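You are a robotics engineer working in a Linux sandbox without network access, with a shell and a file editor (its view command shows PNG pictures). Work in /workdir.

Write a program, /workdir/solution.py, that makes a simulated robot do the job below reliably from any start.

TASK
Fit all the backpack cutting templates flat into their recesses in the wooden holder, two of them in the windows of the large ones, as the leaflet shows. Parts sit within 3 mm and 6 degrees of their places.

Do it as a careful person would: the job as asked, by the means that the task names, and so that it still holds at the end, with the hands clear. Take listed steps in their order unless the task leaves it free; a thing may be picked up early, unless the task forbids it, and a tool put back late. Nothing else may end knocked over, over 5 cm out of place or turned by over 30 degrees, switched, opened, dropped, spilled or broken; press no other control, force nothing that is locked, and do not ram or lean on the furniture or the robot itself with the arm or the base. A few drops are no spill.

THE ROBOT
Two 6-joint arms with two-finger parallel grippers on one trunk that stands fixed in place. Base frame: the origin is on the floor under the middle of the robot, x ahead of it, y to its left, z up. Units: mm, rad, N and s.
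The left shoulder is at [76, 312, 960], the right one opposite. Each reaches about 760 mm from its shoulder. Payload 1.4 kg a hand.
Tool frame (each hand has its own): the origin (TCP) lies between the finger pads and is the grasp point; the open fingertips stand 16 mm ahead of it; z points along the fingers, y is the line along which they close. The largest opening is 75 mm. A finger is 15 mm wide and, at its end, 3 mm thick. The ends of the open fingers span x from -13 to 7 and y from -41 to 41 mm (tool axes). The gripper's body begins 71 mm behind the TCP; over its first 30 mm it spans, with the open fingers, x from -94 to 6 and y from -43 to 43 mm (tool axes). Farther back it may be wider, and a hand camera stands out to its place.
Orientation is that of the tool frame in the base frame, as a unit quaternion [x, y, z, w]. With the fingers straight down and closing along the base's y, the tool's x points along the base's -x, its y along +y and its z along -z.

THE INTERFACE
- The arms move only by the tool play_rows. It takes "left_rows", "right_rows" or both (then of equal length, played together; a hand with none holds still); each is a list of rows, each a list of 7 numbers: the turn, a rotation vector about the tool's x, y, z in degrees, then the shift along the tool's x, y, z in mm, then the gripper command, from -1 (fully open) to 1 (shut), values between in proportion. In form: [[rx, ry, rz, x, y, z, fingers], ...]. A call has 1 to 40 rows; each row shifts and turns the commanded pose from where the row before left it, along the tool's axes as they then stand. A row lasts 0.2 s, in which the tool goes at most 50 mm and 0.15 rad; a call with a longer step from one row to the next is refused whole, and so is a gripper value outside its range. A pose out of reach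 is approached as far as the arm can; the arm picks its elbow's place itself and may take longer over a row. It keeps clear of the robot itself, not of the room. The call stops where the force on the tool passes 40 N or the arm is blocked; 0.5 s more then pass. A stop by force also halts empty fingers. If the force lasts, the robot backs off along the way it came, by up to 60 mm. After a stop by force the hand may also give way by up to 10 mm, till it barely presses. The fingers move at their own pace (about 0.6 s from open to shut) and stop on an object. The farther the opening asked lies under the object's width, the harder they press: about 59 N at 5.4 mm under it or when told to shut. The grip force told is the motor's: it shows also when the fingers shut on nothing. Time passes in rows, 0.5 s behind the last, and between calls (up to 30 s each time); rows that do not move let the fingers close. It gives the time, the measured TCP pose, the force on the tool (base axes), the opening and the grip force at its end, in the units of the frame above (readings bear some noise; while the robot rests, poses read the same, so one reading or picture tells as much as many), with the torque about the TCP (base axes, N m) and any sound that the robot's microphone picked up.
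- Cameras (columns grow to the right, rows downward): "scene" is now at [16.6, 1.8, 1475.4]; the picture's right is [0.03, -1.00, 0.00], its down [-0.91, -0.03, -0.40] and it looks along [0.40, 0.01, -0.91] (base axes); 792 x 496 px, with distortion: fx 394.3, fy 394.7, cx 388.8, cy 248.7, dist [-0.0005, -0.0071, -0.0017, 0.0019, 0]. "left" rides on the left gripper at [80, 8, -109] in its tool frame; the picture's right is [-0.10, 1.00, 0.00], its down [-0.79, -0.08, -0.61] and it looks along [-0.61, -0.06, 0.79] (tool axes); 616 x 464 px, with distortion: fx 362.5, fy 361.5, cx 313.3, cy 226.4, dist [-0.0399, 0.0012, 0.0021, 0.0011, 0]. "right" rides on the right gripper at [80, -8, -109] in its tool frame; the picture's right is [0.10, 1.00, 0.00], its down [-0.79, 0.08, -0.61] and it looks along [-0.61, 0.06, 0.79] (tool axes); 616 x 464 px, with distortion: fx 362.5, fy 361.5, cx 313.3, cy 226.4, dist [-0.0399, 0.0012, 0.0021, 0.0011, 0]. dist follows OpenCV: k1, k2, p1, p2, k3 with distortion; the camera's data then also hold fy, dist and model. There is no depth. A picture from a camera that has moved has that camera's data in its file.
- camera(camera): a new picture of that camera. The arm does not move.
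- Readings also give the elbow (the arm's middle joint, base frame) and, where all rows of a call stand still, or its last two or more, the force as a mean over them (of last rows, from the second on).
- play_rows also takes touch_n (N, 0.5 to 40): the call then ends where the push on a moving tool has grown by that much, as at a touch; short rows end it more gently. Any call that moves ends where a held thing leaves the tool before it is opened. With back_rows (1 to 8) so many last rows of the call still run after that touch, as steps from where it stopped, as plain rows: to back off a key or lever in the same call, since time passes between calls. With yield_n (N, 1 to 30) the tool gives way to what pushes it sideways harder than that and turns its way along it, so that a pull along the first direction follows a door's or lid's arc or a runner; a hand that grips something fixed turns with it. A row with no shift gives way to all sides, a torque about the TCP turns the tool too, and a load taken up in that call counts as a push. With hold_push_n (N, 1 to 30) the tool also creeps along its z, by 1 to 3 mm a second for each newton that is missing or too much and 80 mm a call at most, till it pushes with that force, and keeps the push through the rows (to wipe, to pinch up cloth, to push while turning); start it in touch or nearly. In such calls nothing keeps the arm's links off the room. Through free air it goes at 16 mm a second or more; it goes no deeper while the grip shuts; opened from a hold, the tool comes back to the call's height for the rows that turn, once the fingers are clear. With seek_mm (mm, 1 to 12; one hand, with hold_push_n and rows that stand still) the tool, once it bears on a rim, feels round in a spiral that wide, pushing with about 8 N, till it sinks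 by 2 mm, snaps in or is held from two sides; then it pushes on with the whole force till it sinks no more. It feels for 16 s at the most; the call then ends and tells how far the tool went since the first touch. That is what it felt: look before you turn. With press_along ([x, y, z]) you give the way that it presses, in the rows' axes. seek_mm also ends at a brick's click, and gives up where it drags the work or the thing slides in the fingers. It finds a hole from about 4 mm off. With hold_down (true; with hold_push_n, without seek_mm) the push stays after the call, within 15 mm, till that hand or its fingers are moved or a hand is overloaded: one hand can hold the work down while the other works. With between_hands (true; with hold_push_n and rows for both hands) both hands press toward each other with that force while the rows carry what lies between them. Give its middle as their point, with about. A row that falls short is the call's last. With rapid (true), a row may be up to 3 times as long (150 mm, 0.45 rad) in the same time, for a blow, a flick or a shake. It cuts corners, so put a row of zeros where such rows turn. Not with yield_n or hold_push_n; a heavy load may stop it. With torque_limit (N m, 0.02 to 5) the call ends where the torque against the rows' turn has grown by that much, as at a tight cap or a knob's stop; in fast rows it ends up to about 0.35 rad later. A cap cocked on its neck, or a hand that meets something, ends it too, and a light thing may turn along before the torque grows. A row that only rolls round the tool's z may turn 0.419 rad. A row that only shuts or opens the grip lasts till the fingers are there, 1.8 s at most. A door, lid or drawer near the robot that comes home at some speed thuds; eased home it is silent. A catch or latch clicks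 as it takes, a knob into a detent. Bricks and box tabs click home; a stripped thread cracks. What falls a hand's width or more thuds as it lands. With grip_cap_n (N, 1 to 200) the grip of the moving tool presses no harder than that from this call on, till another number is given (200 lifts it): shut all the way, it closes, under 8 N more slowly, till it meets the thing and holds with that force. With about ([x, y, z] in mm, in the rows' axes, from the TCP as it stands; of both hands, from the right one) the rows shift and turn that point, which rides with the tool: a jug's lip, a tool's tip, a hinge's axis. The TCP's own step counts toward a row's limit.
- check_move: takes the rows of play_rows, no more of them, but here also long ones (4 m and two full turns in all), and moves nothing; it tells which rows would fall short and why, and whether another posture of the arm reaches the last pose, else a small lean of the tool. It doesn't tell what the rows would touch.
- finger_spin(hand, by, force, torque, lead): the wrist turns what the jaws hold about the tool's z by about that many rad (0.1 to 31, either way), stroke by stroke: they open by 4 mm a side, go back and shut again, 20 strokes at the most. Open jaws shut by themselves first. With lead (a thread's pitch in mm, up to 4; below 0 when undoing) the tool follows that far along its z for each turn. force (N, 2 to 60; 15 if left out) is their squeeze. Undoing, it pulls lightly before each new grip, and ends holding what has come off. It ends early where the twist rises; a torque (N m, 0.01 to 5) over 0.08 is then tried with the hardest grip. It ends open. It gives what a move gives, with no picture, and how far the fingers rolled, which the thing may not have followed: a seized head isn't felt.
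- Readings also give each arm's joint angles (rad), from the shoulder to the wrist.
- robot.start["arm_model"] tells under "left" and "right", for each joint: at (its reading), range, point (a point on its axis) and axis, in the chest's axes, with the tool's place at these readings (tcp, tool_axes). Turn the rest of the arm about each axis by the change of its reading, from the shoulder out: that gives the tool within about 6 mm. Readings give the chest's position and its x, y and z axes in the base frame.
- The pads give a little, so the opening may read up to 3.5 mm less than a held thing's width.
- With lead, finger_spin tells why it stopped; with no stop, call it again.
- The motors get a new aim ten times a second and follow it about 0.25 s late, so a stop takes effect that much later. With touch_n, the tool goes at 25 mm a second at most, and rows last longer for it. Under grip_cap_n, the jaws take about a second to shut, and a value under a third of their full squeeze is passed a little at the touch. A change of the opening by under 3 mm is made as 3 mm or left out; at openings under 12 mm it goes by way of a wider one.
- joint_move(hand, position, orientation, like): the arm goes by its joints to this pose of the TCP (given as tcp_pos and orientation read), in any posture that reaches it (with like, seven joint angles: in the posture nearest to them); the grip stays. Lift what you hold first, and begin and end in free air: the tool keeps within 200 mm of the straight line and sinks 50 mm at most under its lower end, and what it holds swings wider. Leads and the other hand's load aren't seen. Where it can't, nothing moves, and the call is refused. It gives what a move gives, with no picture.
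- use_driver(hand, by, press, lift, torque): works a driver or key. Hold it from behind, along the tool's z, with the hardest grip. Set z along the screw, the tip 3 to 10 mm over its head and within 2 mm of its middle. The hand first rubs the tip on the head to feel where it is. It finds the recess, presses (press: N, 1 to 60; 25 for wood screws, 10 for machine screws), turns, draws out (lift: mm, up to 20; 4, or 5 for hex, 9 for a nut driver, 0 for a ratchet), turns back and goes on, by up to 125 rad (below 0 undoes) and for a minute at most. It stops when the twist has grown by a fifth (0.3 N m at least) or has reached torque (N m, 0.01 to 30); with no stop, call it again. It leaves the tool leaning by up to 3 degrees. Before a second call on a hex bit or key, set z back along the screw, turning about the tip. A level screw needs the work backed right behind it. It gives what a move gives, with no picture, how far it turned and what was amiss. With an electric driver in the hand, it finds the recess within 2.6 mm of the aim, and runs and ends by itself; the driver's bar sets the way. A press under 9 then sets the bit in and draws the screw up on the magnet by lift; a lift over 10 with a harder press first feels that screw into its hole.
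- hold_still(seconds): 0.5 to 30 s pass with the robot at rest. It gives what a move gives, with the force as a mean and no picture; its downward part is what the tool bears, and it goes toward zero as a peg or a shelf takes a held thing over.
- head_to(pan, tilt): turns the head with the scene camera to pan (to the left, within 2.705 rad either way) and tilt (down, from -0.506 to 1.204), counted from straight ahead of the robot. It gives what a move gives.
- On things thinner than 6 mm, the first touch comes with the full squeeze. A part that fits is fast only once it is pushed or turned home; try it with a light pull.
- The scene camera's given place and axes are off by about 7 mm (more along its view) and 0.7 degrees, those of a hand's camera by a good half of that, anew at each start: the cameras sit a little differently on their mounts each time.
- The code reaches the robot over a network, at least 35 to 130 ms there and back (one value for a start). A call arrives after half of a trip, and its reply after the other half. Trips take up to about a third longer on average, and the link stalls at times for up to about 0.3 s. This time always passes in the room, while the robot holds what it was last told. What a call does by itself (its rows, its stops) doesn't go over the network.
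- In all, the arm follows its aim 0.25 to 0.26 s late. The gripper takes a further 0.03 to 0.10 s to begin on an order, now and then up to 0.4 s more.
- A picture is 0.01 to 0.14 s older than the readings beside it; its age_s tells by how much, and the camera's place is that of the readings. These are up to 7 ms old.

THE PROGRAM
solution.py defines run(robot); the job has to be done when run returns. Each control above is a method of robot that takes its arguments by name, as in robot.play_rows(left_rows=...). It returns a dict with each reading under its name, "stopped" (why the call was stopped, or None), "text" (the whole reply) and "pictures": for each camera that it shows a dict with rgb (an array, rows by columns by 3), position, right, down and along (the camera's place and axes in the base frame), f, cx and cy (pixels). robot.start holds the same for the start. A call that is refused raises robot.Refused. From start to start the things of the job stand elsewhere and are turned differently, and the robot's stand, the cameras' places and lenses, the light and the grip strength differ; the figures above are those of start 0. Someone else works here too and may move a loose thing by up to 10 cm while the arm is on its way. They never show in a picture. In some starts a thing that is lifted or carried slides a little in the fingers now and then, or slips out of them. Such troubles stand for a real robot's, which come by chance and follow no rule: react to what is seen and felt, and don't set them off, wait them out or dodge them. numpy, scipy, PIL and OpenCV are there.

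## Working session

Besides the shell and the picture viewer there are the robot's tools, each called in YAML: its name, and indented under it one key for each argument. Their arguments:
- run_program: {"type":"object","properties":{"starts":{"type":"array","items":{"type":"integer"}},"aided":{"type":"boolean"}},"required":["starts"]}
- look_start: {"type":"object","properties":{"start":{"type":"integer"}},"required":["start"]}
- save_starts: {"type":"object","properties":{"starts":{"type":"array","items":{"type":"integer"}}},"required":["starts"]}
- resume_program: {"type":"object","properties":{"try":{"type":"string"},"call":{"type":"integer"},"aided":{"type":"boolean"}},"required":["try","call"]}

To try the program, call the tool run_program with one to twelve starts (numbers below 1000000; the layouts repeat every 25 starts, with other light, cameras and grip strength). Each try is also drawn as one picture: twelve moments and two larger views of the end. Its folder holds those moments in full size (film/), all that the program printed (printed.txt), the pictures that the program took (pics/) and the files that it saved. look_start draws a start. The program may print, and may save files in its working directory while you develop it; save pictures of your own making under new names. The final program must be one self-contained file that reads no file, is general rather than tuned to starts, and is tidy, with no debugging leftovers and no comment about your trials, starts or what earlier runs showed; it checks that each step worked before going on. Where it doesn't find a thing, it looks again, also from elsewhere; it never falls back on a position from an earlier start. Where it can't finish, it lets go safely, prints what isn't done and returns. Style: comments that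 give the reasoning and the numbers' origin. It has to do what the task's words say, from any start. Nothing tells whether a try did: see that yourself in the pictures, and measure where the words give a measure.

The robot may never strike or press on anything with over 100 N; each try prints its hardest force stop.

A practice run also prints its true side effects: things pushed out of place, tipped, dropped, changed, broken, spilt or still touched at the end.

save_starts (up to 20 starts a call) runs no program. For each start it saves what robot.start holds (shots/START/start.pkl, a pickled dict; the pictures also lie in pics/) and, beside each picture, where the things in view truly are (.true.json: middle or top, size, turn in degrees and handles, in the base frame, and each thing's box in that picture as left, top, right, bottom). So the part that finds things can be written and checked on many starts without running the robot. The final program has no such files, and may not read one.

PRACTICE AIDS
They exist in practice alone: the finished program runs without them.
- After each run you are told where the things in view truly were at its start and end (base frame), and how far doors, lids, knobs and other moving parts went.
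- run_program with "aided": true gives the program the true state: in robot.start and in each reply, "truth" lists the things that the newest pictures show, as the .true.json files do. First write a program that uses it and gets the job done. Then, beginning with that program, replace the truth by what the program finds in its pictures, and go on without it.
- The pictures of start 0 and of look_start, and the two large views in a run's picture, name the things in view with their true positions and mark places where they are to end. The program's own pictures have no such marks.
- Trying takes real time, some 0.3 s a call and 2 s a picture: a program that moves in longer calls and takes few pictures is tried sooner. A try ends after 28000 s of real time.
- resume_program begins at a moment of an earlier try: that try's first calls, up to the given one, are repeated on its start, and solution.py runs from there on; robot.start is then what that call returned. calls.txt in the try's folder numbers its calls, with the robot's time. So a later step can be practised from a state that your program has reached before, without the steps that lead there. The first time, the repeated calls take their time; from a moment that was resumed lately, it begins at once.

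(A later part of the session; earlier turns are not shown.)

```bash
cd /workdir; ls; ls src; wc -l src/*; cat fin.py; cat mk.sh
```

```text
__pycache__
all_truth.txt
dev
fin.py
final_025.py
keep_014.py
mk.sh
pics
runs
shots
solution.py
src
src_014
src_017
src_018
src_024
src_028
src_030
start0
v
p1_math.py
p2_shapes.py
p3_vision.py
p4_room.py
p5_arm.py
p6_find.py
p7_plan.py
p8_job.py
   171 src/p1_math.py
   260 src/p2_shapes.py
   218 src/p3_vision.py
   116 src/p4_room.py
   267 src/p5_arm.py
   147 src/p6_find.py
   196 src/p7_plan.py
   534 src/p8_job.py
  1909 total
"""Build the final solution.py from src/: drop the log(...) statements and even out the blank lines."""
import ast, glob, re
text = "\n\n\n".join(open(p).read().strip("\n") for p in sorted(glob.glob("src/p[1-8]*.py"))) + "\n"
drop = set()
for n in ast.walk(ast.parse(text)):
    if isinstance(n, ast.Expr) and isinstance(n.value, ast.Call) and getattr(n.value.func, "id", "") == "log":
        drop |= set(range(n.lineno, n.end_lineno + 1))
text = "".join(l for i, l in enumerate(text.splitlines(True), 1) if i not in drop)
compile(text, "solution.py", "exec")
open("solution.py", "w").write(text)
print(len(text.splitlines()), "lines;", len(drop), "dropped")
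for i, l in enumerate(text.splitlines(), 1):
    if len(l) > 120 or re.search(r"\blog\(|sixd|K6|debug|traceback|\s$", l.replace("np.log(", "")): print(i, len(l), l)
cat src/p[1-8]*.py dev/debug.py > solution.py; python -m py_compile solution.py
```

```bash
cd /workdir; cat src/p1_math.py src/p5_arm.py
```

```text
"""Fit the eleven backpack templates into the wooden holder, in the order of the leaflet.

A recess leaves 0.7 mm of play, while the arms' readings are off by millimetres and degrees. So
all that must be exact is done by sight, by fitting models of the things to the edges in a picture:

1. The scene camera finds the holder, which is then the reference for everything else.
2. Each arm learns its own errors from pictures of the holder.
3. The hand cameras find the templates. Each is looked at again just before it is taken.
4. A template that lies toppled, or that no one grasp can bring home, is set down on the way.
5. Load and recess are measured in the same picture, and the load is lowered till it is seen sunk.
6. Each template is checked from two sides after letting go, and once more at the end.

Lengths are mm and angles rad. A pose is a 4x4 matrix; most helpers also take stacks of them.
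"""
from contextlib import suppress

import cv2
import numpy as np
from scipy.spatial import ConvexHull
from scipy.spatial.transform import Rotation

DEG = np.pi / 180
RNG = np.random.default_rng(1)


# ---------------------------------------------------------------------------------------- poses

def rot(axis, angle):
    """A turn about x, y or z (axis 0, 1 or 2)."""
    angle = np.asarray(angle, float)
    T = np.zeros(angle.shape + (4, 4))
    i, j = (axis + 1) % 3, (axis + 2) % 3
    T[..., axis, axis] = T[..., 3, 3] = 1
    T[..., i, i] = T[..., j, j] = np.cos(angle)
    T[..., j, i] = np.sin(angle)
    T[..., i, j] = -np.sin(angle)
    return T


def shift(*p):
    """A shift, given as one vector or as x, y and z."""
    p = np.asarray(p[0], float) if len(p) == 1 else np.stack(np.broadcast_arrays(*p), -1)
    T = np.zeros(p.shape[:-1] + (4, 4)) + np.eye(4)
    T[..., :3, 3] = p
    return T


def transposed(M):
    return np.swapaxes(M, -1, -2)


def inv(T):
    out = np.zeros_like(T)
    out[..., :3, :3] = transposed(T[..., :3, :3])
    out[..., :3, 3:] = -out[..., :3, :3] @ T[..., :3, 3:]
    out[..., 3, 3] = 1
    return out


def to_pose(v):
    """Shift and rotation vector (six numbers) as a pose."""
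    v = np.asarray(v, float)
    T = shift(v[..., :3])
    T[..., :3, :3] = Rotation.from_rotvec(v[..., 3:].reshape(-1, 3)).as_matrix().reshape(v.shape[:-1] + (3, 3))
    return T


def to_six(T):
    turn = Rotation.from_matrix(T[..., :3, :3].reshape(-1, 3, 3)).as_rotvec().reshape(T.shape[:-2] + (3,))
    return np.concatenate([T[..., :3, 3], turn], -1)


def carry(T, points):
    """Where points lie that are given in the frame T."""
    return np.asarray(points, float) @ transposed(T[..., :3, :3]) + T[..., None, :3, 3]


def norm(v):
    return np.linalg.norm(v, axis=-1)


def unit(v):
    return v / (norm(v)[..., None] + 1e-9)


def at_height(xy, z):
    return np.concatenate([xy, np.zeros(xy.shape[:-1] + (1,)) + z], -1)


def heading(T):
    """A pose's turn about the vertical."""
    return np.arctan2(T[..., 1, 0] - T[..., 0, 1], T[..., 0, 0] + T[..., 1, 1])


def lean(T):
    """Angle between a pose's z and the vertical."""
    return np.arccos(np.clip(T[..., 2, 2], -1, 1))


def level(T):
    """The pose with its lean taken out."""
    return shift(T[:3, 3]) @ rot(2, heading(T))


def spread(mm, degrees):
    """Standard deviations of a pose's six numbers; each argument is one value or three."""
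    return np.r_[np.ones(3) * mm, np.ones(3) * degrees * DEG]


def firm(deviations):
    """The inverse covariance of independent errors."""
    return np.diag(np.asarray(deviations, float) ** -2)


def scatter(count, mm, degrees):
    """Random small moves with these standard deviations."""
    return to_pose(RNG.normal(size=(count, 6)) * spread(np.array(mm), np.array(degrees)))


def grid(*axes):
    """All combinations of the values, one to a row."""
    return np.stack(np.meshgrid(*axes, indexing="ij"), -1).reshape(-1, len(axes))


# ----------------------------------------------------------------------------------- kinematics
# Link lengths and joint ranges are those of robot.start["arm_model"]. The third reading of each
# arm is a fixed joint and is left out. The right arm (side -1) mirrors the left (side +1).

JOINT_LOW = np.array([-2.583, -1.536, 0.035, -1.536, 0.035, -2.059])
JOINT_HIGH = np.array([3.019, 2.059, 3.054, 1.536, 3.107, 2.059])
UPPER_ARM, FOREARM, WRIST_DROP = 264.0, np.array([245.0, 0.0, 60.0]), 74.0
WRIST_TO_TCP = np.array([-44.0, 0.0, -166.35])
STRAIGHT_ELBOW = np.arctan2(FOREARM[2], FOREARM[0])
DOWN = rot(1, np.pi)   # the tool with its fingers straight down and its camera on the robot's side


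def shoulder(side):
    return np.array([60.0, 300.0 * side, 960.0])


def forward(side, q):
    """The tool's pose at joint angles."""
    quarter = np.pi / 2
    return (shift(shoulder(side)) @ rot(2, -side * q[..., 0]) @ shift(20, 0, 0) @ rot(1, q[..., 1])
            @ shift(0, 0, UPPER_ARM) @ rot(1, q[..., 2] - quarter) @ shift(FOREARM)
            @ rot(1, q[..., 3] - quarter) @ shift(0, 0, -WRIST_DROP) @ rot(0, side * (q[..., 4] - quarter))
            @ rot(2, side * q[..., 5]) @ shift(WRIST_TO_TCP) @ rot(1, np.pi))


def backward(side, T):
    """Joint angles (elbow up) for tool poses. Out of reach, the elbow comes out straight."""
    flange = T @ rot(1, np.pi)
    wrist = flange[..., :3, 3] - flange[..., :3, :3] @ WRIST_TO_TCP - shoulder(side)
    azimuth = np.arctan2(wrist[..., 1], wrist[..., 0])
    R = rot(2, -azimuth) @ flange
    pitch = np.arctan2(R[..., 0, 2], R[..., 2, 2])
    swing = -np.arcsin(np.clip(R[..., 1, 2], -1, 1))
    roll = np.arctan2(R[..., 1, 0], R[..., 1, 1])
    out = norm(wrist[..., :2]) - 20 + WRIST_DROP * np.sin(pitch)
    up = wrist[..., 2] + WRIST_DROP * np.cos(pitch)
    fore = norm(FOREARM)
    bend = np.arccos(np.clip((out ** 2 + up ** 2 - UPPER_ARM ** 2 - fore ** 2) / (2 * UPPER_ARM * fore), -1, 1))
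    lift = np.arctan2(out, up) - np.arctan2(fore * np.sin(bend), UPPER_ARM + fore * np.cos(bend))
    elbow = bend + STRAIGHT_ELBOW
    return np.stack([-side * azimuth, lift, elbow, pitch + np.pi - lift - elbow,
                     side * swing + np.pi / 2, side * roll], -1)


def slack(q):
    """How far in rad joint angles are from any limit. Within 0.25 rad of straight, the elbow adds no reach."""
    return np.minimum(np.minimum(q - JOINT_LOW, JOINT_HIGH - q).min(-1), (q[..., 2] - STRAIGHT_ELBOW - 0.25) / 2)

# -------------------------------------------------------------------------------------- the arms

WIDE_OPEN = 75.0
# The robot refuses to bring a hand near the deck that its shoulders stand on, or near their drums.
# Their sizes, and these balls (x, y, z, radius) round camera, wrist and finger, are fitted to what
# check_move tells on some 700 ways toward the body; 19 in 20 of its stops come within 2 mm or later.
DECK, DRUM_RADIUS, DRUM_TOP = np.array([160, 423, 855]), 55, 1000
HAND_BALLS = np.array([(88, 0, -120, 22), (35, 0, -100, 25), (-55, 0, -115, 37), (-44, 0, -170, 36),
                       (-44, 0, -240, 45)])
FINGER_BALLS = np.array([(-71, 4, -63, 32), (-10, 12, -77, 27)])


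def body_gap(side, joints, opening):
    """How far in mm the hand is from the robot's own body."""
    centres = np.concatenate([HAND_BALLS[:, :3]] + both_fingers(FINGER_BALLS[:, :3], opening))
    radii = np.r_[HAND_BALLS[:, 3], FINGER_BALLS[:, 3], FINGER_BALLS[:, 3]]
    centres = carry(forward(side, joints), centres)
    beyond = centres * [1, side, 1] - DECK
    deck = norm(np.maximum(beyond, 0)) + np.minimum(beyond.max(-1), 0)
    drum = np.maximum(norm((centres - shoulder(side))[..., :2]) - DRUM_RADIUS, centres[..., 2] - DRUM_TOP)
    return (np.minimum(deck, drum) - radii).min(-1)


class Trouble(Exception):
    """A step did not work as planned."""


class Missing(Trouble):
    """A template has been sought everywhere in vain."""


class Arm:
    """One arm with its camera: where it truly is, and how to bring it where it should be.

    The readings differ from the truth by an offset in each joint and by a shift of the whole arm.
    Both are learnt from pictures of the holder.
    """

    # Likely sizes of the errors: the wrist's three make up the tool's 2 to 6 degrees, and the shift is
    # that of the scene camera, by which the world is laid out.
    ERRORS = np.r_[np.array([1, 1, 1, 4, 3, 4]) * DEG, spread(15, 1)]
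    # How far friction leaves each joint short of its command, as measured in free air.
    DEAD_BAND = np.array([0.2, 0.8, 0.3, 0.15, 0.3, 0.25]) * DEG
    SHOULDER = np.eye(6)[1]                  # the joint that lifts and lowers the whole arm
    SIDES = np.array([1, -1, 1, -1, 1, 1])   # the way in which each joint goes last before a lowering

    def __init__(self, robot, name, side):
        self.robot, self.name, self.side = robot, name, side
        self.read(robot.start)
        # Rows are steps from the commanded pose, so it is kept here; `in_step` says that it is known exactly.
        self.command, self.in_step, self.aperture = self.reading, False, WIDE_OPEN
        self.mount = inv(self.reading) @ View(robot.start["pictures"][name]).pose
        self.forget()
        self.held = self.in_hand = self.width = None   # the load, its pose in the tool frame, its width
        self.parking = backward(side, shift(230, 500 * side, 985) @ DOWN)   # out of the scene camera's way

    def read(self, reply):
        self.joints = np.delete(reply[self.name + "_joint angles"], 2)
        self.reading = forward(self.side, self.joints)
        # The joints are told in steps of 0.1 degrees, the position more finely.
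        self.finer = reply[self.name + "_tcp_pos"] - self.reading[:3, 3]
        self.reading[:3, 3] += self.finer
        self.opening = reply[self.name + "_width"]

    @property
    def lost_load(self):
        """Whether the fingers have closed farther than the pads can give, which is 3.5 mm."""
        return self.opening < self.width - 4

    # ---- calibration

    def forget(self):
        self.errors, self.doubt, self.sightings = np.zeros(12), np.diag(self.ERRORS ** 2), []

    def base(self, errors):
        return shift(shoulder(self.side)) @ to_pose(errors[..., 6:]) @ shift(-shoulder(self.side))

    def tool_at(self, joints, errors=None):
        """The tool's true pose at joint readings."""
        errors = self.errors if errors is None else errors
        return self.base(errors) @ forward(self.side, joints + errors[..., :6])

    def joints_for(self, tools):
        """Joint readings at which the tool truly is at these poses."""
        return backward(self.side, inv(self.base(self.errors)) @ tools) - self.errors[:6]

    def margins(self, tools, opening):
        """How far tool poses are from the joints' limits (rad), and from the robot's body (mm).

        The limits hold for the readings and also for the real joints, which follow from the tool's
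        true pose in the base frame. The world is laid out by the scene camera and lies about 1 cm off
        that frame; the readings tell by how much, since they are true to 2 mm ahead of the shoulder.
        """
        joints = self.joints_for(tools)
        ahead = shift(shoulder(self.side) + [390, 0, 0]) @ DOWN
        to_base = shift((ahead - self.tool_at(backward(self.side, ahead)))[:3, 3])
        return np.array([np.minimum(slack(joints), slack(backward(self.side, to_base @ tools))),
                         body_gap(self.side, joints, opening)])

    @property
    def tool(self):
        return shift(self.finer) @ self.tool_at(self.joints)

    def learn(self, camera):
        """Add a camera pose measured on the holder, and solve for the arm's errors anew."""
        self.sightings.append((self.joints, shift(-self.finer) @ camera))
        joints, cameras = map(np.array, zip(*self.sightings))
        tools = cameras @ inv(self.mount)
        noise = spread(1.0, 0.2)   # play in the joints, which no reading shows
        for _ in range(4):
            trials = self.errors + np.r_[np.zeros((1, 12)), np.diag(self.ERRORS) * 1e-3]
            misses = (to_six(inv(tools) @ self.tool_at(joints, trials[:, None])) / noise).reshape(13, -1)
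            slope = (misses[1:] - misses[0]) / (self.ERRORS[:, None] * 1e-3)
            weight = np.repeat(1 / (1 + (misses[0].reshape(-1, 6) ** 2).sum(1) / 50), 6)
            self.doubt = np.linalg.inv(slope * weight @ slope.T + firm(self.ERRORS))
            self.errors = self.errors - self.doubt @ (slope * weight @ misses[0] + firm(self.ERRORS) @ self.errors)

    def possible_cameras(self, count):
        """Samples of where the camera may be now, given what is still unknown of the arm."""
        errors = RNG.multivariate_normal(self.errors, self.doubt, count)
        return self.tool_at(self.joints, errors) @ scatter(count, 1.5, 0.3) @ self.mount

    def look(self):
        view = View(self.robot.camera(camera=self.name)["pictures"][self.name])
        view.pose = self.tool @ self.mount
        return view

    def hide_hand(self, view):
        """Mask the fingers, and the carriage that they ride on."""
        half = self.opening / 2 + 27
        fingers = [hull for part in FINGER_HULLS for hull in both_fingers(part, self.opening)]
        for body in fingers + [grid((8, -94), (-half, half), (-62, -110))]:
            view.hide(carry(inv(self.mount), body))
        return view

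    # ---- motion

    def play(self, path, **options):
        """Command a row for each set of joint angles."""
        grip = float(np.clip(1 - 2 * self.aperture / WIDE_OPEN, -1, 1))
        poses = forward(self.side, np.array(path))
        for chunk in np.split(poses, range(40, len(poses), 40)):   # a call takes 40 rows at most
            steps = to_six(inv(np.r_[self.command[None], chunk[:-1]]) @ chunk)
            rows = np.c_[steps[:, 3:] / DEG, steps[:, :3], np.full(len(chunk), grip)]
            reply = self.robot.play_rows(**{self.name + "_rows": rows.tolist()}, **options)
            self.read(reply)
            self.command = chunk[-1]
            stop = reply["stopped"] or ("out of reach" if "out of reach" in reply["text"] else None)
            if stop:
                # The robot has changed its commanded pose, to somewhere near the measured one.
                self.command, self.in_step = self.reading, False
                raise Trouble(f"the {self.name} arm was stopped: {stop}")

    @property
    def aim(self):
        """The commanded joint angles."""
        return backward(self.side, self.command)

    def between(self, start, end, speed):
        """Joint angles from after `start` to `end`, so that a row stays under `speed` mm and 0.12 rad."""
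        line = forward(self.side, np.linspace(start, end, 21))
        steps = to_six(inv(line[:-1]) @ line[1:])
        rows = 20 * max(norm(steps[:, :3]).max() / speed, norm(steps[:, 3:]).max() / min(0.12, speed / 150))
        return list(np.linspace(start, end, int(rows) + 2)[1:])

    def jump(self, joints):
        """Go by the robot's own joint move, which also fixes the commanded pose anew."""
        T = forward(self.side, joints)
        self.read(self.robot.joint_move(hand=self.name, position=T[:3, 3].tolist(),
                                        orientation=Rotation.from_matrix(T[:3, :3]).as_quat().tolist(),
                                        like=np.insert(joints, 2, 0).tolist()))
        self.command, self.in_step = T, True

    def shortfall(self, room, route):
        """By how much a route lacks room.

        It needs 25 mm over the things and 15 mm from the robot's body, but near its ends it may be as
        tight as they are.
        """
        path = np.array(route[:1] + [q for a, b in zip(route, route[1:]) for q in self.between(a, b, 8)])
        tools, opening = self.tool_at(path), max(self.opening, self.aperture)
        over = np.minimum(*room.clearance(tools, opening))
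        if self.held:
            over = np.minimum(over, room.above(tools @ self.in_hand, self.held.points, room.far) + 8)
        free = np.array([over, body_gap(self.side, path, opening) + 10])
        wanted = [np.minimum(free[:, [i]], 20) - 3 + 0.25 * norm(tools[:, :3, 3] - tools[i, :3, 3]) for i in (0, -1)]
        return (np.minimum(np.minimum(*wanted), 25) - free).max()

    def travel(self, room, goal):
        """Go to joint angles by the lowest clear way: straight, or raised and drawn back at the ends."""
        if not self.in_step:
            # Close to the robot's body a joint move is refused; rows still lead out, if less exactly.
            with suppress(self.robot.Refused):
                self.jump(self.aim)
        start = self.aim
        # Changes of the joints that raise the hand by 0 to 9 cm; the last two also draw it back, by 5 and 12 cm.
        raises = np.array([[0, 0, 0, 0, 0, 0], [0, -0.05, 0, 0.02, 0, 0], [0, -0.11, 0, 0.05, 0, 0],
                           [0, -0.2, 0.05, 0.05, 0, 0], [0, -0.35, 0.25, 0.05, 0, 0], [0, -0.65, 0.7, -0.1, 0, 0]])
        tried = []
        for i, j in sorted(grid(*[np.arange(len(raises))] * 2), key=lambda ij: (max(ij), sum(ij))):
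            up, over = np.clip([start + raises[i], goal + raises[j]], JOINT_LOW + 0.03, JOINT_HIGH - 0.03)
            route = [start] + [up] * min(i, 1) + [over] * min(j, 1) + [goal]
            tried.append((self.shortfall(room, route), route))
            if tried[-1][0] <= 0:
                break
        route = min(tried, key=lambda way: way[0])[1]
        path = [q for a, b in zip(route, route[1:]) for q in self.between(a, b, 30)]
        # Slow down at the end and lead by the dead band, so that the arm arrives and stays there.
        lead = self.DEAD_BAND * np.clip((goal - route[-2]) / (2 * DEG), -1, 1)
        last = path[-2] if len(path) > 1 else start
        self.play(path[:-1] + [(last + 2 * goal) / 3, goal + lead, goal + lead, goal])
        if not self.in_step:
            self.jump(goal)

    def glide(self, target, speed=8):
        """A short straight move in which each joint is led by its dead band from the start."""
        now, goal = self.joints_for(np.array([self.tool, target]))
        lead = np.sign(goal - now) * self.DEAD_BAND * (np.abs(goal - now) > 0.05 * DEG)
        path = [now + lead * 0.7] + [q + lead for q in self.between(now, goal, speed)] + [goal + lead, goal]
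        self.play(self.between(self.aim, path[0], 30)[:-1] + path)

    def settle(self, target, mm):
        """Glide to a pose, and up to twice more while the readings miss it by over `mm`."""
        for _ in range(3):
            self.glide(target)
            miss = to_six(inv(self.tool) @ target)
            if norm(miss[:3]) < mm and norm(miss[3:]) < mm * 0.5 * DEG:
                return

    def poise(self, target, height):
        """Stop `height` mm above a pose, so that the shoulder alone can lower the tool through it.

        The other five joints always come to their places from the same side. That takes up their
        play, and friction leaves each short by a known amount.
        """
        lead = self.DEAD_BAND * self.SIDES
        above = self.joints_for(target) + lead - self.dip(target, height)
        run_up = (2 * lead + 0.4 * DEG * self.SIDES) * (1 - self.SHOULDER)
        raised = self.aim + self.SHOULDER * np.minimum(0, above - self.aim)
        self.play(self.between(self.aim, raised, 15) + self.between(raised, above - run_up, 15)
                  + [above - share * run_up for share in (1, 0.6, 0.25, 0)])
        log("  poise", (self.joints - above + lead) / DEG)
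        if np.abs(self.joints - above).max() > 3 * DEG:   # far more than friction explains
            raise Trouble(f"the {self.name} arm falls short of its aim")

    def dip(self, tool, mm):
        """The turn of the shoulder that lowers a tool by so much."""
        return self.SHOULDER * mm / norm((tool[:3, 3] - shoulder(self.side))[:2])

    def lower(self, target, beyond):
        """From 12 mm above it, go down through a pose as exactly as the arm can, and `beyond` mm farther.

        The shoulder's lag, the largest, then changes only the time of passing. As the shoulder's way
        is an arc, the way is straight from 4 mm under the pose on.
        """
        self.poise(target, 12)
        through, deep = self.joints_for(np.array([target, shift(0, 0, 4 - beyond) @ target]))
        through = np.where(self.SHOULDER, through + self.DEAD_BAND, self.aim) + self.dip(target, 4)
        deep = through + deep - self.joints_for(target)
        self.play(self.between(self.aim, through, 8) + [through, (through + deep) / 2, deep])
        log("  read", sixd(inv(target) @ self.tool))

    def grip(self, aperture, **options):
        self.aperture = aperture
        self.play([self.aim], **options)
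```

```bash
cd /workdir; cat src/p8_job.py
```

```text
# --------------------------------------------------------------------------------------- the job

GRIP_FORCE = 25     # holds a knob firmly, yet lets a plate right itself when it is pressed home
HOLDER_SEEN = 0.45  # the share of the holder's edges that must be met; chance meets about a quarter


def apart(t, a, b):
    """The farthest that a point of the template lies from its twin in another pose."""
    return norm(carry(a, t.points) - carry(b, t.points)).max()


def nearest_twin(t, pose, to):
    """Of the poses that look alike, because the outline is symmetric, the one nearest to another."""
    return min((pose @ rot(2, 2 * np.pi * k / t.turns) for k in range(t.turns)), key=lambda T: apart(t, T, to))


class Job:
    """What is known of the work place, and the steps of the job."""

    def __init__(self, robot):
        self.robot = robot
        self.templates = make_templates()
        self.holder = Holder(self.templates)
        self.arms = [Arm(robot, "left", 1), Arm(robot, "right", -1)]
        self.board = self.leaflet = None
        self.busy = None   # the arm that is not parked

    def room(self, without=None):
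        loose = [t for t in self.templates if t is not without and not any(arm.held is t for arm in self.arms)]
        return Room(self.holder, self.board, self.leaflet, loose)

    def arm_for(self, spot):
        return self.arms[int(spot[1] < 0)]

    @property
    def loaded(self):
        """The arm that holds a template, if one does."""
        return next((arm for arm in self.arms if arm.held), None)

    def use(self, arm):
        """Only one arm is over the table at a time; None parks both."""
        if self.loaded:
            raise Trouble("a template is still in the hand")
        if self.busy and self.busy is not arm:
            self.busy.travel(self.room(), self.busy.parking)
        self.busy = arm

    # ---- the holder, which is the reference for everything else

    def move_holder(self, pose):
        """Note a new pose of the holder; what is seated goes with it."""
        for t in self.templates:
            if t.seated:
                t.pose = pose @ inv(self.holder.pose) @ t.pose
        self.holder.pose = pose

    def overview(self):
        """Find the holder with the scene camera, looking ahead and if need be to either side."""
        if self.loaded:   # a load gets out of the view too, but stays over the board
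            self.hover(self.loaded, self.board[:3, 3] + [0, 330 * self.loaded.side, 0], distance=100)
        else:
            self.use(None)
        # Anywhere that both arms can work on a table, and turned any way.
        x, y, z, turn = grid(np.arange(320, 720, 18.0), np.arange(-320, 321, 18.0), (745, 785, 825),
                             np.arange(0, 360, 12) * DEG).T
        for pan, tilt in ((0, 1.0), (0.3, 0.85), (-0.3, 0.85)):
            self.robot.head_to(pan=pan, tilt=tilt)
            view = View(self.robot.camera(camera="scene")["pictures"]["scene"], thinnest=1)
            guesses = search_holder(view, self.holder, inv(view.pose) @ shift(x, y, z) @ rot(2, turn),
                                    to_six(scatter(1000, [15, 15, 25], [0, 0, 8])))
            prior = firm(spread([20, 20, 15], [0.7, 0.7, 10]))   # it lies level, to within the camera's error
            T, score = view.best_fit(guesses[:6], self.holder.edges, prior, step=3)
            log("overview", score, sixd(view.pose @ T))
            if score > HOLDER_SEEN:
                break
        else:
            raise Trouble("the holder is not in sight")
        self.move_holder(level(view.pose @ T))
        if self.board is None:
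            view.pose = self.holder.pose @ inv(T)
            view.hide(carry(T, at_height(self.holder.outline.sample(10)[0], 0)), 4)
            self.find_surroundings(view)

    def find_surroundings(self, view):
        """Find the board that the holder lies on, and the leaflet that stands behind the board."""
        under = self.holder.pose @ shift(0, 0, -HOLDER_HEIGHT)
        possible = under @ scatter(600, [50, 30, 0.5], [0.1, 0.1, 6])
        board = level(view.refit(sheet_edges(BOARD_SIZE), under, possible, 600)[0])
        upright = shift(0, 0, -BOARD_HEIGHT) @ rot(0, np.pi / 2 - LEAFLET_LEAN) @ shift(0, LEAFLET_SIZE[1] / 2, 0)
        foot = board @ shift(0, BOARD_SIZE[1] / 2 + 25, 0)
        possible = foot @ scatter(600, [80, 15, 1], [0.5, 0.1, 2]) @ upright
        leaflet = view.refit(sheet_edges(LEAFLET_SIZE), foot @ upright, possible, 600)[0]
        self.board, self.leaflet = board, level(leaflet @ inv(upright))
        log("board", sixd(inv(self.holder.pose) @ self.board), "leaflet", sixd(inv(self.board) @ self.leaflet))

    def fit_holder(self, arm, view, doubt):
        """The holder's pose in a hand's picture, or None. `doubt` are random moves that it may have made."""
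        expected = self.holder.pose
        possible = view.pose @ inv(arm.possible_cameras(len(doubt))) @ expected @ doubt
        pose, score = view.refit(self.holder.edges, expected, possible, 100, step=3)
        if score < HOLDER_SEEN + 0.1:   # a doubtful fit: search all that is possible, by its light and dark too
            errors = to_six(inv(expected) @ possible)
            guesses = inv(view.pose) @ possible
            guesses = np.r_[search_holder(view, self.holder, guesses, errors), guesses[-400:]]
            T, wider = view.best_fit(guesses, self.holder.edges, np.linalg.inv(np.cov(errors.T)),
                                     inv(view.pose) @ expected, step=3)
            log("  wide holder", score, wider)
            pose, score = max((pose, score), (view.pose @ T, wider), key=lambda found: found[1])
        log("  holder", round(score, 2), sixd(inv(expected) @ pose))
        return pose if score > HOLDER_SEEN else None

    def register(self, arm, view):
        """Correct a picture's place by the holder in it; if the holder has been moved, follow it."""
        unmasked = view.free.copy()
        for t in self.templates:
            if t.seated:
                view.hide(carry(inv(view.pose) @ t.pose, t.knob_points))
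        pose = self.fit_holder(arm, view, scatter(4000, [3, 3, 1], [0.1, 0.1, 0.7]))
        view.free = unmasked
        if pose is None:
            self.overview()
            raise Trouble("the holder was not seen where it had been, and was sought anew")
        # A calibrated arm errs by less than 7 mm and 2 degrees, so a larger miss is the holder's own.
        if norm((pose - self.holder.pose)[:2, 3]) > 7 or abs(heading(inv(pose) @ self.holder.pose)) > 2 * DEG:
            self.move_holder(shift(*pose[:2, 3], self.holder.pose[2, 3]) @ rot(2, heading(pose)))
        view.pose = self.holder.pose @ inv(pose) @ view.pose

    def calibrate(self, arm):
        """Look at the holder from postures as unlike as possible, beginning high above it."""
        nominal, mounts = arm.mount, []
        arm.forget()
        # Each posture: mm beside the holder's middle, swing, tilt, distance. Five good pictures are enough.
        postures = [(60, 0, 15, 190), (110, -70, 10, 150), (90, 70, 10, 150), (0, 0, 45, 150), (150, 0, -5, 130),
                    (120, -30, 20, 190), (60, 30, 30, 190)]
        for along, swing, tilt, distance in postures:
            spot = self.holder.pose[:3, 3] + [-10, arm.side * along, 0]
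            view = self.look_at(spot, swing, tilt, distance, arm)
            mount, score = find_mount(View(view.picture), nominal, arm.opening)
            log("  mount", score, sixd(inv(nominal) @ mount))
            if score > 0.4:
                mounts.append(to_six(inv(nominal) @ mount))
                arm.mount = nominal @ to_pose(np.median(mounts, 0))
            pose = self.fit_holder(arm, view, scatter(6000, 0.5, 0.1))
            if pose is not None:
                arm.learn(self.holder.pose @ inv(pose) @ view.pose)
            if len(arm.sightings) >= 5:
                break
        log("calibrated", arm.name, arm.errors[:6] / DEG, arm.errors[6:9])
        if len(arm.sightings) < 3:
            raise Trouble(f"the {arm.name} hand's camera does not find the holder")

    # ---- looking for templates

    def hover(self, arm, spot, swing=0, tilt=0, distance=140):
        """Point the fingers at a spot from a distance, swung and tilted by about so many degrees."""
        room = self.room()
        yaw, pitch, extra = grid(np.arange(-90, 91, 10) * DEG, np.arange(-15, 66, 5) * DEG, (0, 50, 100, 200)).T
        azimuth = np.arctan2(*(spot - shoulder(arm.side))[1::-1])
        tools = shift(spot) @ rot(2, azimuth + yaw) @ rot(1, -pitch) @ DOWN @ shift(10, 0, -distance - extra)
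        cost = np.abs(yaw / DEG - swing) + 2 * np.abs(pitch / DEG - tilt) + extra
        # The hand stays 40 mm over all that is known, since a template not yet found may stand there.
        angle, gap = arm.margins(tools, WIDE_OPEN)
        cost[(angle < 0.08) | (gap < 20) | (np.minimum(*room.clearance(tools, WIDE_OPEN)) < 40)] = np.inf
        if not np.isfinite(cost.min()):
            raise Trouble("a place is out of the cameras' reach")
        arm.travel(room, arm.joints_for(tools[cost.argmin()]))

    def look_at(self, spot, swing=0, tilt=0, distance=140, arm=None):
        """A picture of a spot, taken with an empty, open hand."""
        arm = arm or self.arm_for(spot)
        self.use(arm)
        arm.aperture = WIDE_OPEN
        self.hover(arm, spot, swing, tilt, distance)
        return arm.hide_hand(arm.look())

    def study(self, t, spot):
        """Look at a spot from several sides, till two pictures agree on how the template lies there."""
        t.hints = [hint for hint in t.hints if norm(hint[1] - spot) > 30]
        finders, poses = [], []
        aside = RNG.uniform(-25, 25)   # so that the arm's shadow falls otherwise in a second study
        # For each picture: its side, the agreement that is enough, and the least that is worth going on.
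        for swing, tilt, enough, least in ((0, 0, 1, -1), (60, 20, LIKELY + 0.1, 0.12), (-60, 20, LIKELY, 0.12),
                                           (0, 35, LIKELY - 0.02, 1)):
            finders.append(Finder(self.look_at(spot, swing + aside, tilt, 115), self.room(t), spot))
            pose, merit = finders[-1].search(t, 70)
            log("  study", t.name, round(merit, 2), pose is not None and (sixd(pose)[:3], round(lean(pose) / DEG)))
            if merit > SURE and lean(pose) < 3 * DEG:
                t.pose = pose
                return
            if merit > FAINT:
                poses.append(pose)
            if len(finders) > 1:
                if not poses:
                    return
                checks = [sorted((f.check(t, pose) for f in finders), key=lambda fit: -fit[1]) for pose in poses]
                (first, best), (second, agreement) = max(checks, key=lambda fits: fits[0][1] + 2 * fits[1][1])[:2]
                log("  agree", round(best, 2), round(agreement, 2), round(lean(first) / DEG), round(lean(second) / DEG))
                if agreement > enough:
                    t.pose = first @ to_pose(to_six(inv(first) @ second) / 2)
                    return
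                if agreement < least and best < LIKELY + 0.05:
                    return

    def spots(self, columns, rows):
        """Places on the ground, given in the board's frame."""
        room = self.room()
        spots = carry(self.board, at_height(grid(columns, rows), 0))
        return [at_height(spot[:2], room.height(spot)) for spot in spots if room.may_lie(spot)]

    def scan(self, spot, templates, lowest=0):
        """Seek templates in one picture of a spot. What isn't beyond doubt is noted as a hint."""
        finder = Finder(self.look_at(spot), self.room(), spot)
        for t in templates:
            pose, merit = finder.search(t, 160, lowest)
            log("  scan", t.name, round(merit, 2), pose is not None and (round(lean(pose) / DEG), pose[:3, 3].round()))
            if merit > SURE and lean(pose) < 3 * DEG:
                t.pose = pose
            elif merit > FAINT:
                t.hints = sorted(t.hints + [(merit, t.place(pose))], key=lambda hint: -hint[0])

    def survey(self):
        """Take stock, so that the arms know what is in their way: go round the board, then follow the hints."""
        for side in (1, -1):
            # Spots about 110 mm apart, before and beside the holder, so that the pictures overlap.
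            for x, y in ((90, -135), (275, -110), (275, 0), (275, 110), (410, 110), (410, 0), (410, -110)):
                lost = [t for t in self.templates if t.pose is None]
                for spot in self.spots([x * side], [y]) if lost else []:
                    self.scan(spot, lost, lowest=1)
        for t in self.templates:
            if t.pose is None and t.hints:
                self.study(t, t.hints[0][1])

    def find(self, t):
        """Follow the best hints, to each place twice at most; with only weak ones left, go over the table first."""
        centre = t.hints[0][1] if t.hints else self.holder.pose[:3, 3]
        sweep = sorted(self.spots(np.arange(-490, 491, 140), (-130, -20, 90, 200)), key=lambda s: norm(s - centre))
        studied = []
        while t.pose is None:
            least = min(FAINT + 0.05 * len(studied), LIKELY + 0.1) if sweep else FAINT
            fresh = [s for merit, s in t.hints if merit > least and sum(norm(s - old) < 30 for old in studied) < 2]
            if fresh and len(studied) < 12:
                studied.append(fresh[0])
                self.study(t, fresh[0])
            elif sweep:
                self.scan(sweep.pop(0), [t])
            else:
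                raise Missing("it is nowhere to be seen")

    def lose(self, t, spot, why):
        """Give up the template's pose, so that it is sought again, first at this spot."""
        t.pose, t.seated, t.hints = None, False, [(1, spot)]
        raise Trouble(why)

    # ---- taking a template

    def look_again(self, arm, t):
        """From just over the template, see whether it still lies as thought."""
        spot = t.place(t.pose)
        finder = Finder(arm.hide_hand(arm.look()), self.room(t), spot)
        pose, merit = finder.check(t, t.pose)
        other, better = finder.search(t, 150) if merit < SURE + 0.1 else (None, 0)
        log("  again", round(merit, 2), sixd(inv(t.pose) @ pose), round(better, 2),
            other is not None and sixd(inv(t.pose) @ nearest_twin(t, other, pose)))
        if better > max(merit + 0.1, FAINT):
            if better < SURE and apart(t, nearest_twin(t, other, pose), pose) > 10:
                self.lose(t, t.place(other), "it lies otherwise than thought")
            pose = nearest_twin(t, other, pose)
        elif merit < FAINT:
            self.lose(t, spot, "it is no longer there")
        t.pose = pose

    def see_load(self, arm, view, sunk=False):
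        """Measure how the held template sits in the fingers, and mask it in the picture. Gives the fit's score."""
        t, tool = arm.held, view.pose @ inv(arm.mount)
        edges = t.top_edges if sunk else t.edges
        if arm.lost_load:
            raise Trouble("it slipped out of the fingers")
        pads, fits = shift(0, 0, 9), []
        # The pads fix three ways of moving; in the others it may have slid a little, or five times as far.
        for size, guesses in ((1, 16), (5, 200)):
            slid = pads @ scatter(200, [1.2 * size, 0.5, 1.2 * size], [0.5, 1.2 * size, 0.5]) @ inv(pads)
            spun = scatter(200, 0, [0, 0, 2.5 * size])
            fits.append(view.refit(edges, tool @ arm.in_hand, tool @ slid @ arm.in_hand @ spun, guesses))
        pose, score = fits[int(fits[1][1] > fits[0][1] + 0.08)]   # the freer fit must be clearly better
        log("  held", [round(f[1], 2) for f in fits], sixd(inv(tool @ arm.in_hand) @ pose), arm.opening)
        arm.in_hand = inv(tool) @ pose
        view.hide(carry(inv(arm.mount) @ arm.in_hand, t.points))
        return score

    def pick(self, t):
        """Go to the template, check that it still lies there, and take it."""
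        plan = Planner(self.arms, self.room(t), t, self.holder.pose @ t.seat).pick()
        if not plan:
            self.lose(t, t.place(t.pose), "no grasp reaches it")
        arm, grasp, width = plan
        log("pick", t.name, arm.name, 0, "pitch", round(np.arctan2(-grasp[2, 0], -grasp[2, 2]) / DEG), width, round(lean(t.pose) / DEG))
        self.use(arm)
        arm.in_step = False   # over hundreds of rows the commanded pose drifts by millimetres
        planned, arm.aperture = t.pose, width + SPARE + 8
        t.failures.append(planned @ grasp)   # it counts as failed till it has worked
        arm.travel(self.room(), arm.joints_for(planned @ grasp @ shift(0, 0, -APPROACH)))
        self.look_again(arm, t)
        if apart(t, planned, t.pose) < 14:   # beyond the arms' errors it has been moved, and needs a new plan
            self.take(arm, t, grasp, width)
        t.failures.pop()

    def take(self, arm, t, grasp, width):
        """Close the fingers on the template and lift it; the opening and a picture tell that it is held."""
        arm.aperture = width + SPARE
        arm.glide(t.pose @ grasp @ shift(0, 0, -APPROACH / 2))
        arm.settle(t.pose @ grasp, 2)
        # Closing centres the thing and squares it to the pads; the rest of the miss stays.
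        miss = to_six(inv(arm.tool) @ t.pose @ grasp)
        arm.grip(0, grip_cap_n=GRIP_FORCE)
        if arm.opening > width + 1:   # the gripper is sometimes late
            arm.play([arm.aim] * 4)
        log("  grip", miss / K6, arm.opening)
        if abs(arm.opening - width + 0.5) > 3.5:   # the pads give by about 0.5 mm at this force
            self.let_go(arm, width)
            raise Trouble("the fingers missed it")
        arm.held, arm.width, arm.in_hand = t, width, to_pose(miss * [1, 0, 1, 0, 1, 0]) @ inv(grasp)
        taken = arm.tool
        aside = self.room().way_out(t)
        if aside.any():
            log("  aside", aside)
            arm.glide(shift(aside + [0, 0, 2]) @ taken)
        arm.glide(shift(aside + [0, 0, LIFT]) @ taken)
        caught = (arm.tool - taken)[2, 3] < LIFT / 2
        if caught or self.see_load(arm, arm.hide_hand(arm.look())) < 0.25:
            arm.glide(shift(aside) @ taken)
            self.let_go(arm, width)
            self.lose(t, taken[:3, 3], "it is caught" if caught else "it does not sit in the fingers as planned")

    def let_go(self, arm, width):
        """Ease off, open, and draw the fingers back along their length."""
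        arm.play(arm.between(arm.aim, arm.joints, 8))
        arm.held = None
        arm.grip(max(width, arm.opening) + SPARE)
        if arm.opening < arm.aperture - SPARE / 2:
            arm.play([arm.aim] * 4)
        arm.glide(arm.tool @ shift(0, 0, -APPROACH))

    # ---- putting it down

    def observe(self, arm, t, turn, sunk):
        """From one picture, and so true to each other: the held template's pose and its seat's."""
        view = arm.hide_hand(arm.look())
        self.see_load(arm, view, sunk)
        self.register(arm, view)
        return view.pose @ inv(arm.mount) @ arm.in_hand, self.seat_in(view, t) @ turn

    def seat_in(self, view, t):
        """A template's seat. A window shifts with the play of the panel that it is cut in."""
        if not t.host:
            return self.holder.pose @ t.seat
        home = self.holder.pose @ t.host.seat
        pose = view.refit(t.host.top_edges, home, home @ scatter(100, [0.6, 0.6, 0.1], [0.05, 0.05, 0.5]), 8)[0]
        log("  host", sixd(inv(home) @ pose))
        return pose @ inv(t.host.seat) @ t.seat

    def insert(self, arm, t, turn):
        """Lower the template into its recess, till it is seen sunk.

        The arm repeats to about 0.7 mm, which is also the gap. So if the template lands on the rim,
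        it is lifted and lowered again, and each time half of the miss is taken for a bias.
        """
        over = shift(0, 0, LIFT) @ self.holder.pose @ t.seat @ turn @ inv(arm.in_hand)
        arm.travel(self.room(), arm.joints_for(over))
        arm.poise(over, 0)
        pose, seat = self.observe(arm, t, turn, False)
        log("  over", sixd(inv(seat) @ pose))
        bias = np.zeros(3)
        for hop in range(9):
            on_rim = seat @ shift(-bias[0], -bias[1], PLATE) @ rot(2, -bias[2])
            arm.lower(arm.tool @ arm.in_hand @ inv(pose) @ on_rim @ inv(arm.in_hand), 2 * PLATE)
            pose, seat = self.observe(arm, t, turn, True)
            miss = inv(seat) @ pose
            log("  down", sixd(miss), round(miss[2, 3], 1))
            # A plate with one end caught in the recess's mouth stands 2 mm high in the middle. A picture
            # tells that to about 0.6 mm, so the limit is eased with each try.
            if miss[2, 3] < 1.3 + 0.12 * hop:
                return
            most = np.array([3, 3, 3 * DEG])
            bias += 0.5 * np.clip([*miss[:2, 3], heading(miss)], -most, most)

    def glance(self, t, swing, arm):
        """A picture of a template in its recess, placed in the holder's frame, with the other knobs masked."""
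        view = self.look_at(t.place(t.pose), swing, 15, 110, arm)
        self.register(arm, view)
        for other in self.templates:
            if other.seated and other is not t:
                view.hide(carry(inv(view.pose) @ other.pose, other.knob_points), 1)
        view.pose = inv(self.holder.pose) @ view.pose
        return view

    def check(self, t, arm):
        """See that the template lies flush in its recess, and note where it is if it doesn't.

        One picture tells heights poorly, so two from different sides are fitted as one. Before the
        template is taken out again, two more are added.
        """
        views = []
        for swing in (50, 75):
            views += [self.glance(t, swing * side, arm) for side in (1, -1)]
            stereo, seat = Stereo(views), nearest_twin(t, t.seat, inv(self.holder.pose) @ t.pose)
            sunk, score = stereo.refit(t.top_edges, seat, seat @ scatter(200, [1, 1, 0.5], [0.5, 0.5, 1.5]), 12)
            askew = seat @ shift(0, 0, 3) @ scatter(400, 4, [10, 10, 5])
            free, better = stereo.refit(t.top_edges, seat, askew, 400)
            pose = free if better > score + FLAT_BONUS else sunk
            height = carry(pose, at_height(t.rim, PLATE))[:, 2].max()
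            marks = stereo.score(pose[None], t.marks, 1.5)[0][0]
            log("  inspect", t.name, len(views), round(score, 2), round(better, 2), "marks", round(marks, 2), sixd(inv(seat) @ sunk), sixd(inv(seat) @ free), "true", _true(t), round(height, 2))
            # A flush rim seems under 1 mm high, one caught in the mouth 4 mm. A true fit meets over half of
            # the edges and a chance fit under a third, and an empty recess shows no marks.
            t.seated = height < 2 and score > 0.4 and marks > 0.2
            t.pose = self.holder.pose @ (seat if t.seated else pose)
            if t.seated:
                return
        raise Trouble("it does not lie flat in its recess")

    def set_down(self, arm, release, rest):
        """Let the load go in the pose `release`, from which it settles into `rest`."""
        log("set down", sixd(inv(self.board) @ rest), round(lean(release) / DEG))
        arm.travel(self.room(), arm.joints_for(shift(0, 0, LIFT) @ release @ inv(arm.in_hand)))
        self.see_load(arm, arm.hide_hand(arm.look()))
        # Going 2 mm too low makes sure of the touch; the soft arm then presses with a few newtons.
        arm.glide(shift(0, 0, 12) @ release @ inv(arm.in_hand))
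        arm.glide(shift(0, 0, -2) @ release @ inv(arm.in_hand), 5)
        arm.held.pose = rest
        self.let_go(arm, arm.width)

    def put_back(self, arm):
        self.set_down(arm, arm.held.pose, arm.held.pose)

    def put_below(self, arm):
        """The last resort: lower the load onto whatever is under it."""
        room, pose = self.room(), arm.tool @ arm.in_hand
        arm.held.pose = shift(0, 0, -room.above(pose, arm.held.points, room.near)) @ pose
        arm.glide(arm.held.pose @ inv(arm.in_hand), 5)
        self.let_go(arm, arm.width)

    def put(self, arm):
        """Seat the load and check it, or set it down where it can be taken better."""
        t = arm.held
        turn, stopover = Planner(self.arms, self.room(), t, self.holder.pose @ t.seat).put(arm)
        if stopover:
            self.set_down(arm, *stopover)
            return
        t.failures.append(self.holder.pose @ t.seat @ turn @ inv(arm.in_hand))
        self.insert(arm, t, turn)
        t.pose = arm.tool @ arm.in_hand
        self.let_go(arm, arm.width)
        self.check(t, arm)
        t.failures.pop()

    # ---- the whole

    def back_off(self):
        """After a trouble: note what has left the fingers, and get the hand into free air."""
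        arm = self.busy
        if arm:
            if arm.held and arm.lost_load:
                arm.held.pose, arm.held.hints = None, [(1, at_height(arm.tool[:2, 3], self.board[2, 3]))]
                arm.held = None
            if min(*self.room().clearance(arm.tool, arm.opening), body_gap(arm.side, arm.joints, arm.opening)) < 20:
                if not arm.held:
                    arm.grip(max(arm.aperture, 2 * KNOB_RADIUS + SPARE))
                arm.play(arm.between(arm.aim, arm.joints + [0, -0.07, 0, 0.04, 0, 0], 8))   # about 30 mm up

    def attempt(self, what, step, *arguments):
        """Do a step. If it goes wrong, say so, back off and return the trouble."""
        try:
            step(*arguments)
        except Exception as trouble:   # also a refused call, or a fit that breaks down on a poor picture
            log("" if isinstance(trouble, Trouble) else traceback.format_exc())
            print(f"{what}: {trouble}")
            if step != self.back_off:
                self.attempt("backing off", self.back_off)
            return trouble
        return None

    def advance(self, t):
        """The next step for a template, by what is known of it now."""
        if self.loaded:
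            self.put(self.loaded)
        elif t.pose is None:
            self.find(t)
        else:
            self.pick(t)

    def fit(self, t):
        """Find, take and put the template till it is seated. A toppled one may need seven of these steps."""
        for _ in range(20):
            if t.seated or isinstance(self.attempt(t.name, self.advance, t), Missing):
                break
        for way in (self.put_back, self.put_back, self.put_below):
            if self.loaded:
                self.attempt("putting back", way, self.loaded)

    def prepare(self):
        """Find the holder and calibrate both arms on it, which counts only if it has stayed in place."""
        for arm in self.arms:
            arm.jump(arm.parking)
        self.overview()
        before = self.holder.pose
        for arm in self.arms:
            self.calibrate(arm)
        self.overview()
        if norm((self.holder.pose - before)[:3, 3]) > 8 or abs(heading(inv(before) @ self.holder.pose)) > 2 * DEG:
            raise Trouble("the holder has moved meanwhile")

    def run(self):
        """Fit each template, check them all again, and go over what has not held, twice at most."""
        if all(self.attempt("calibrating", self.prepare) for _ in range(3)):
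            return
        self.attempt("taking stock", self.survey)
        for _ in range(3):
            for t in self.templates:
                if not t.seated and (not t.host or t.host.seated):
                    self.fit(t)
            for t in sorted((t for t in self.templates if t.seated), key=lambda t: t.pose[1, 3]):
                self.attempt(t.name, self.check, t, self.arm_for(t.place(t.pose)))
            if all(t.seated for t in self.templates):
                break


def run(robot):
    job = Job(robot)
    job.run()
    job.attempt("parking", job.use, None)
    left = [t.name for t in job.templates if not t.seated]
    print("Not in place: " + ", ".join(left) if left else "All templates are in place.")
```

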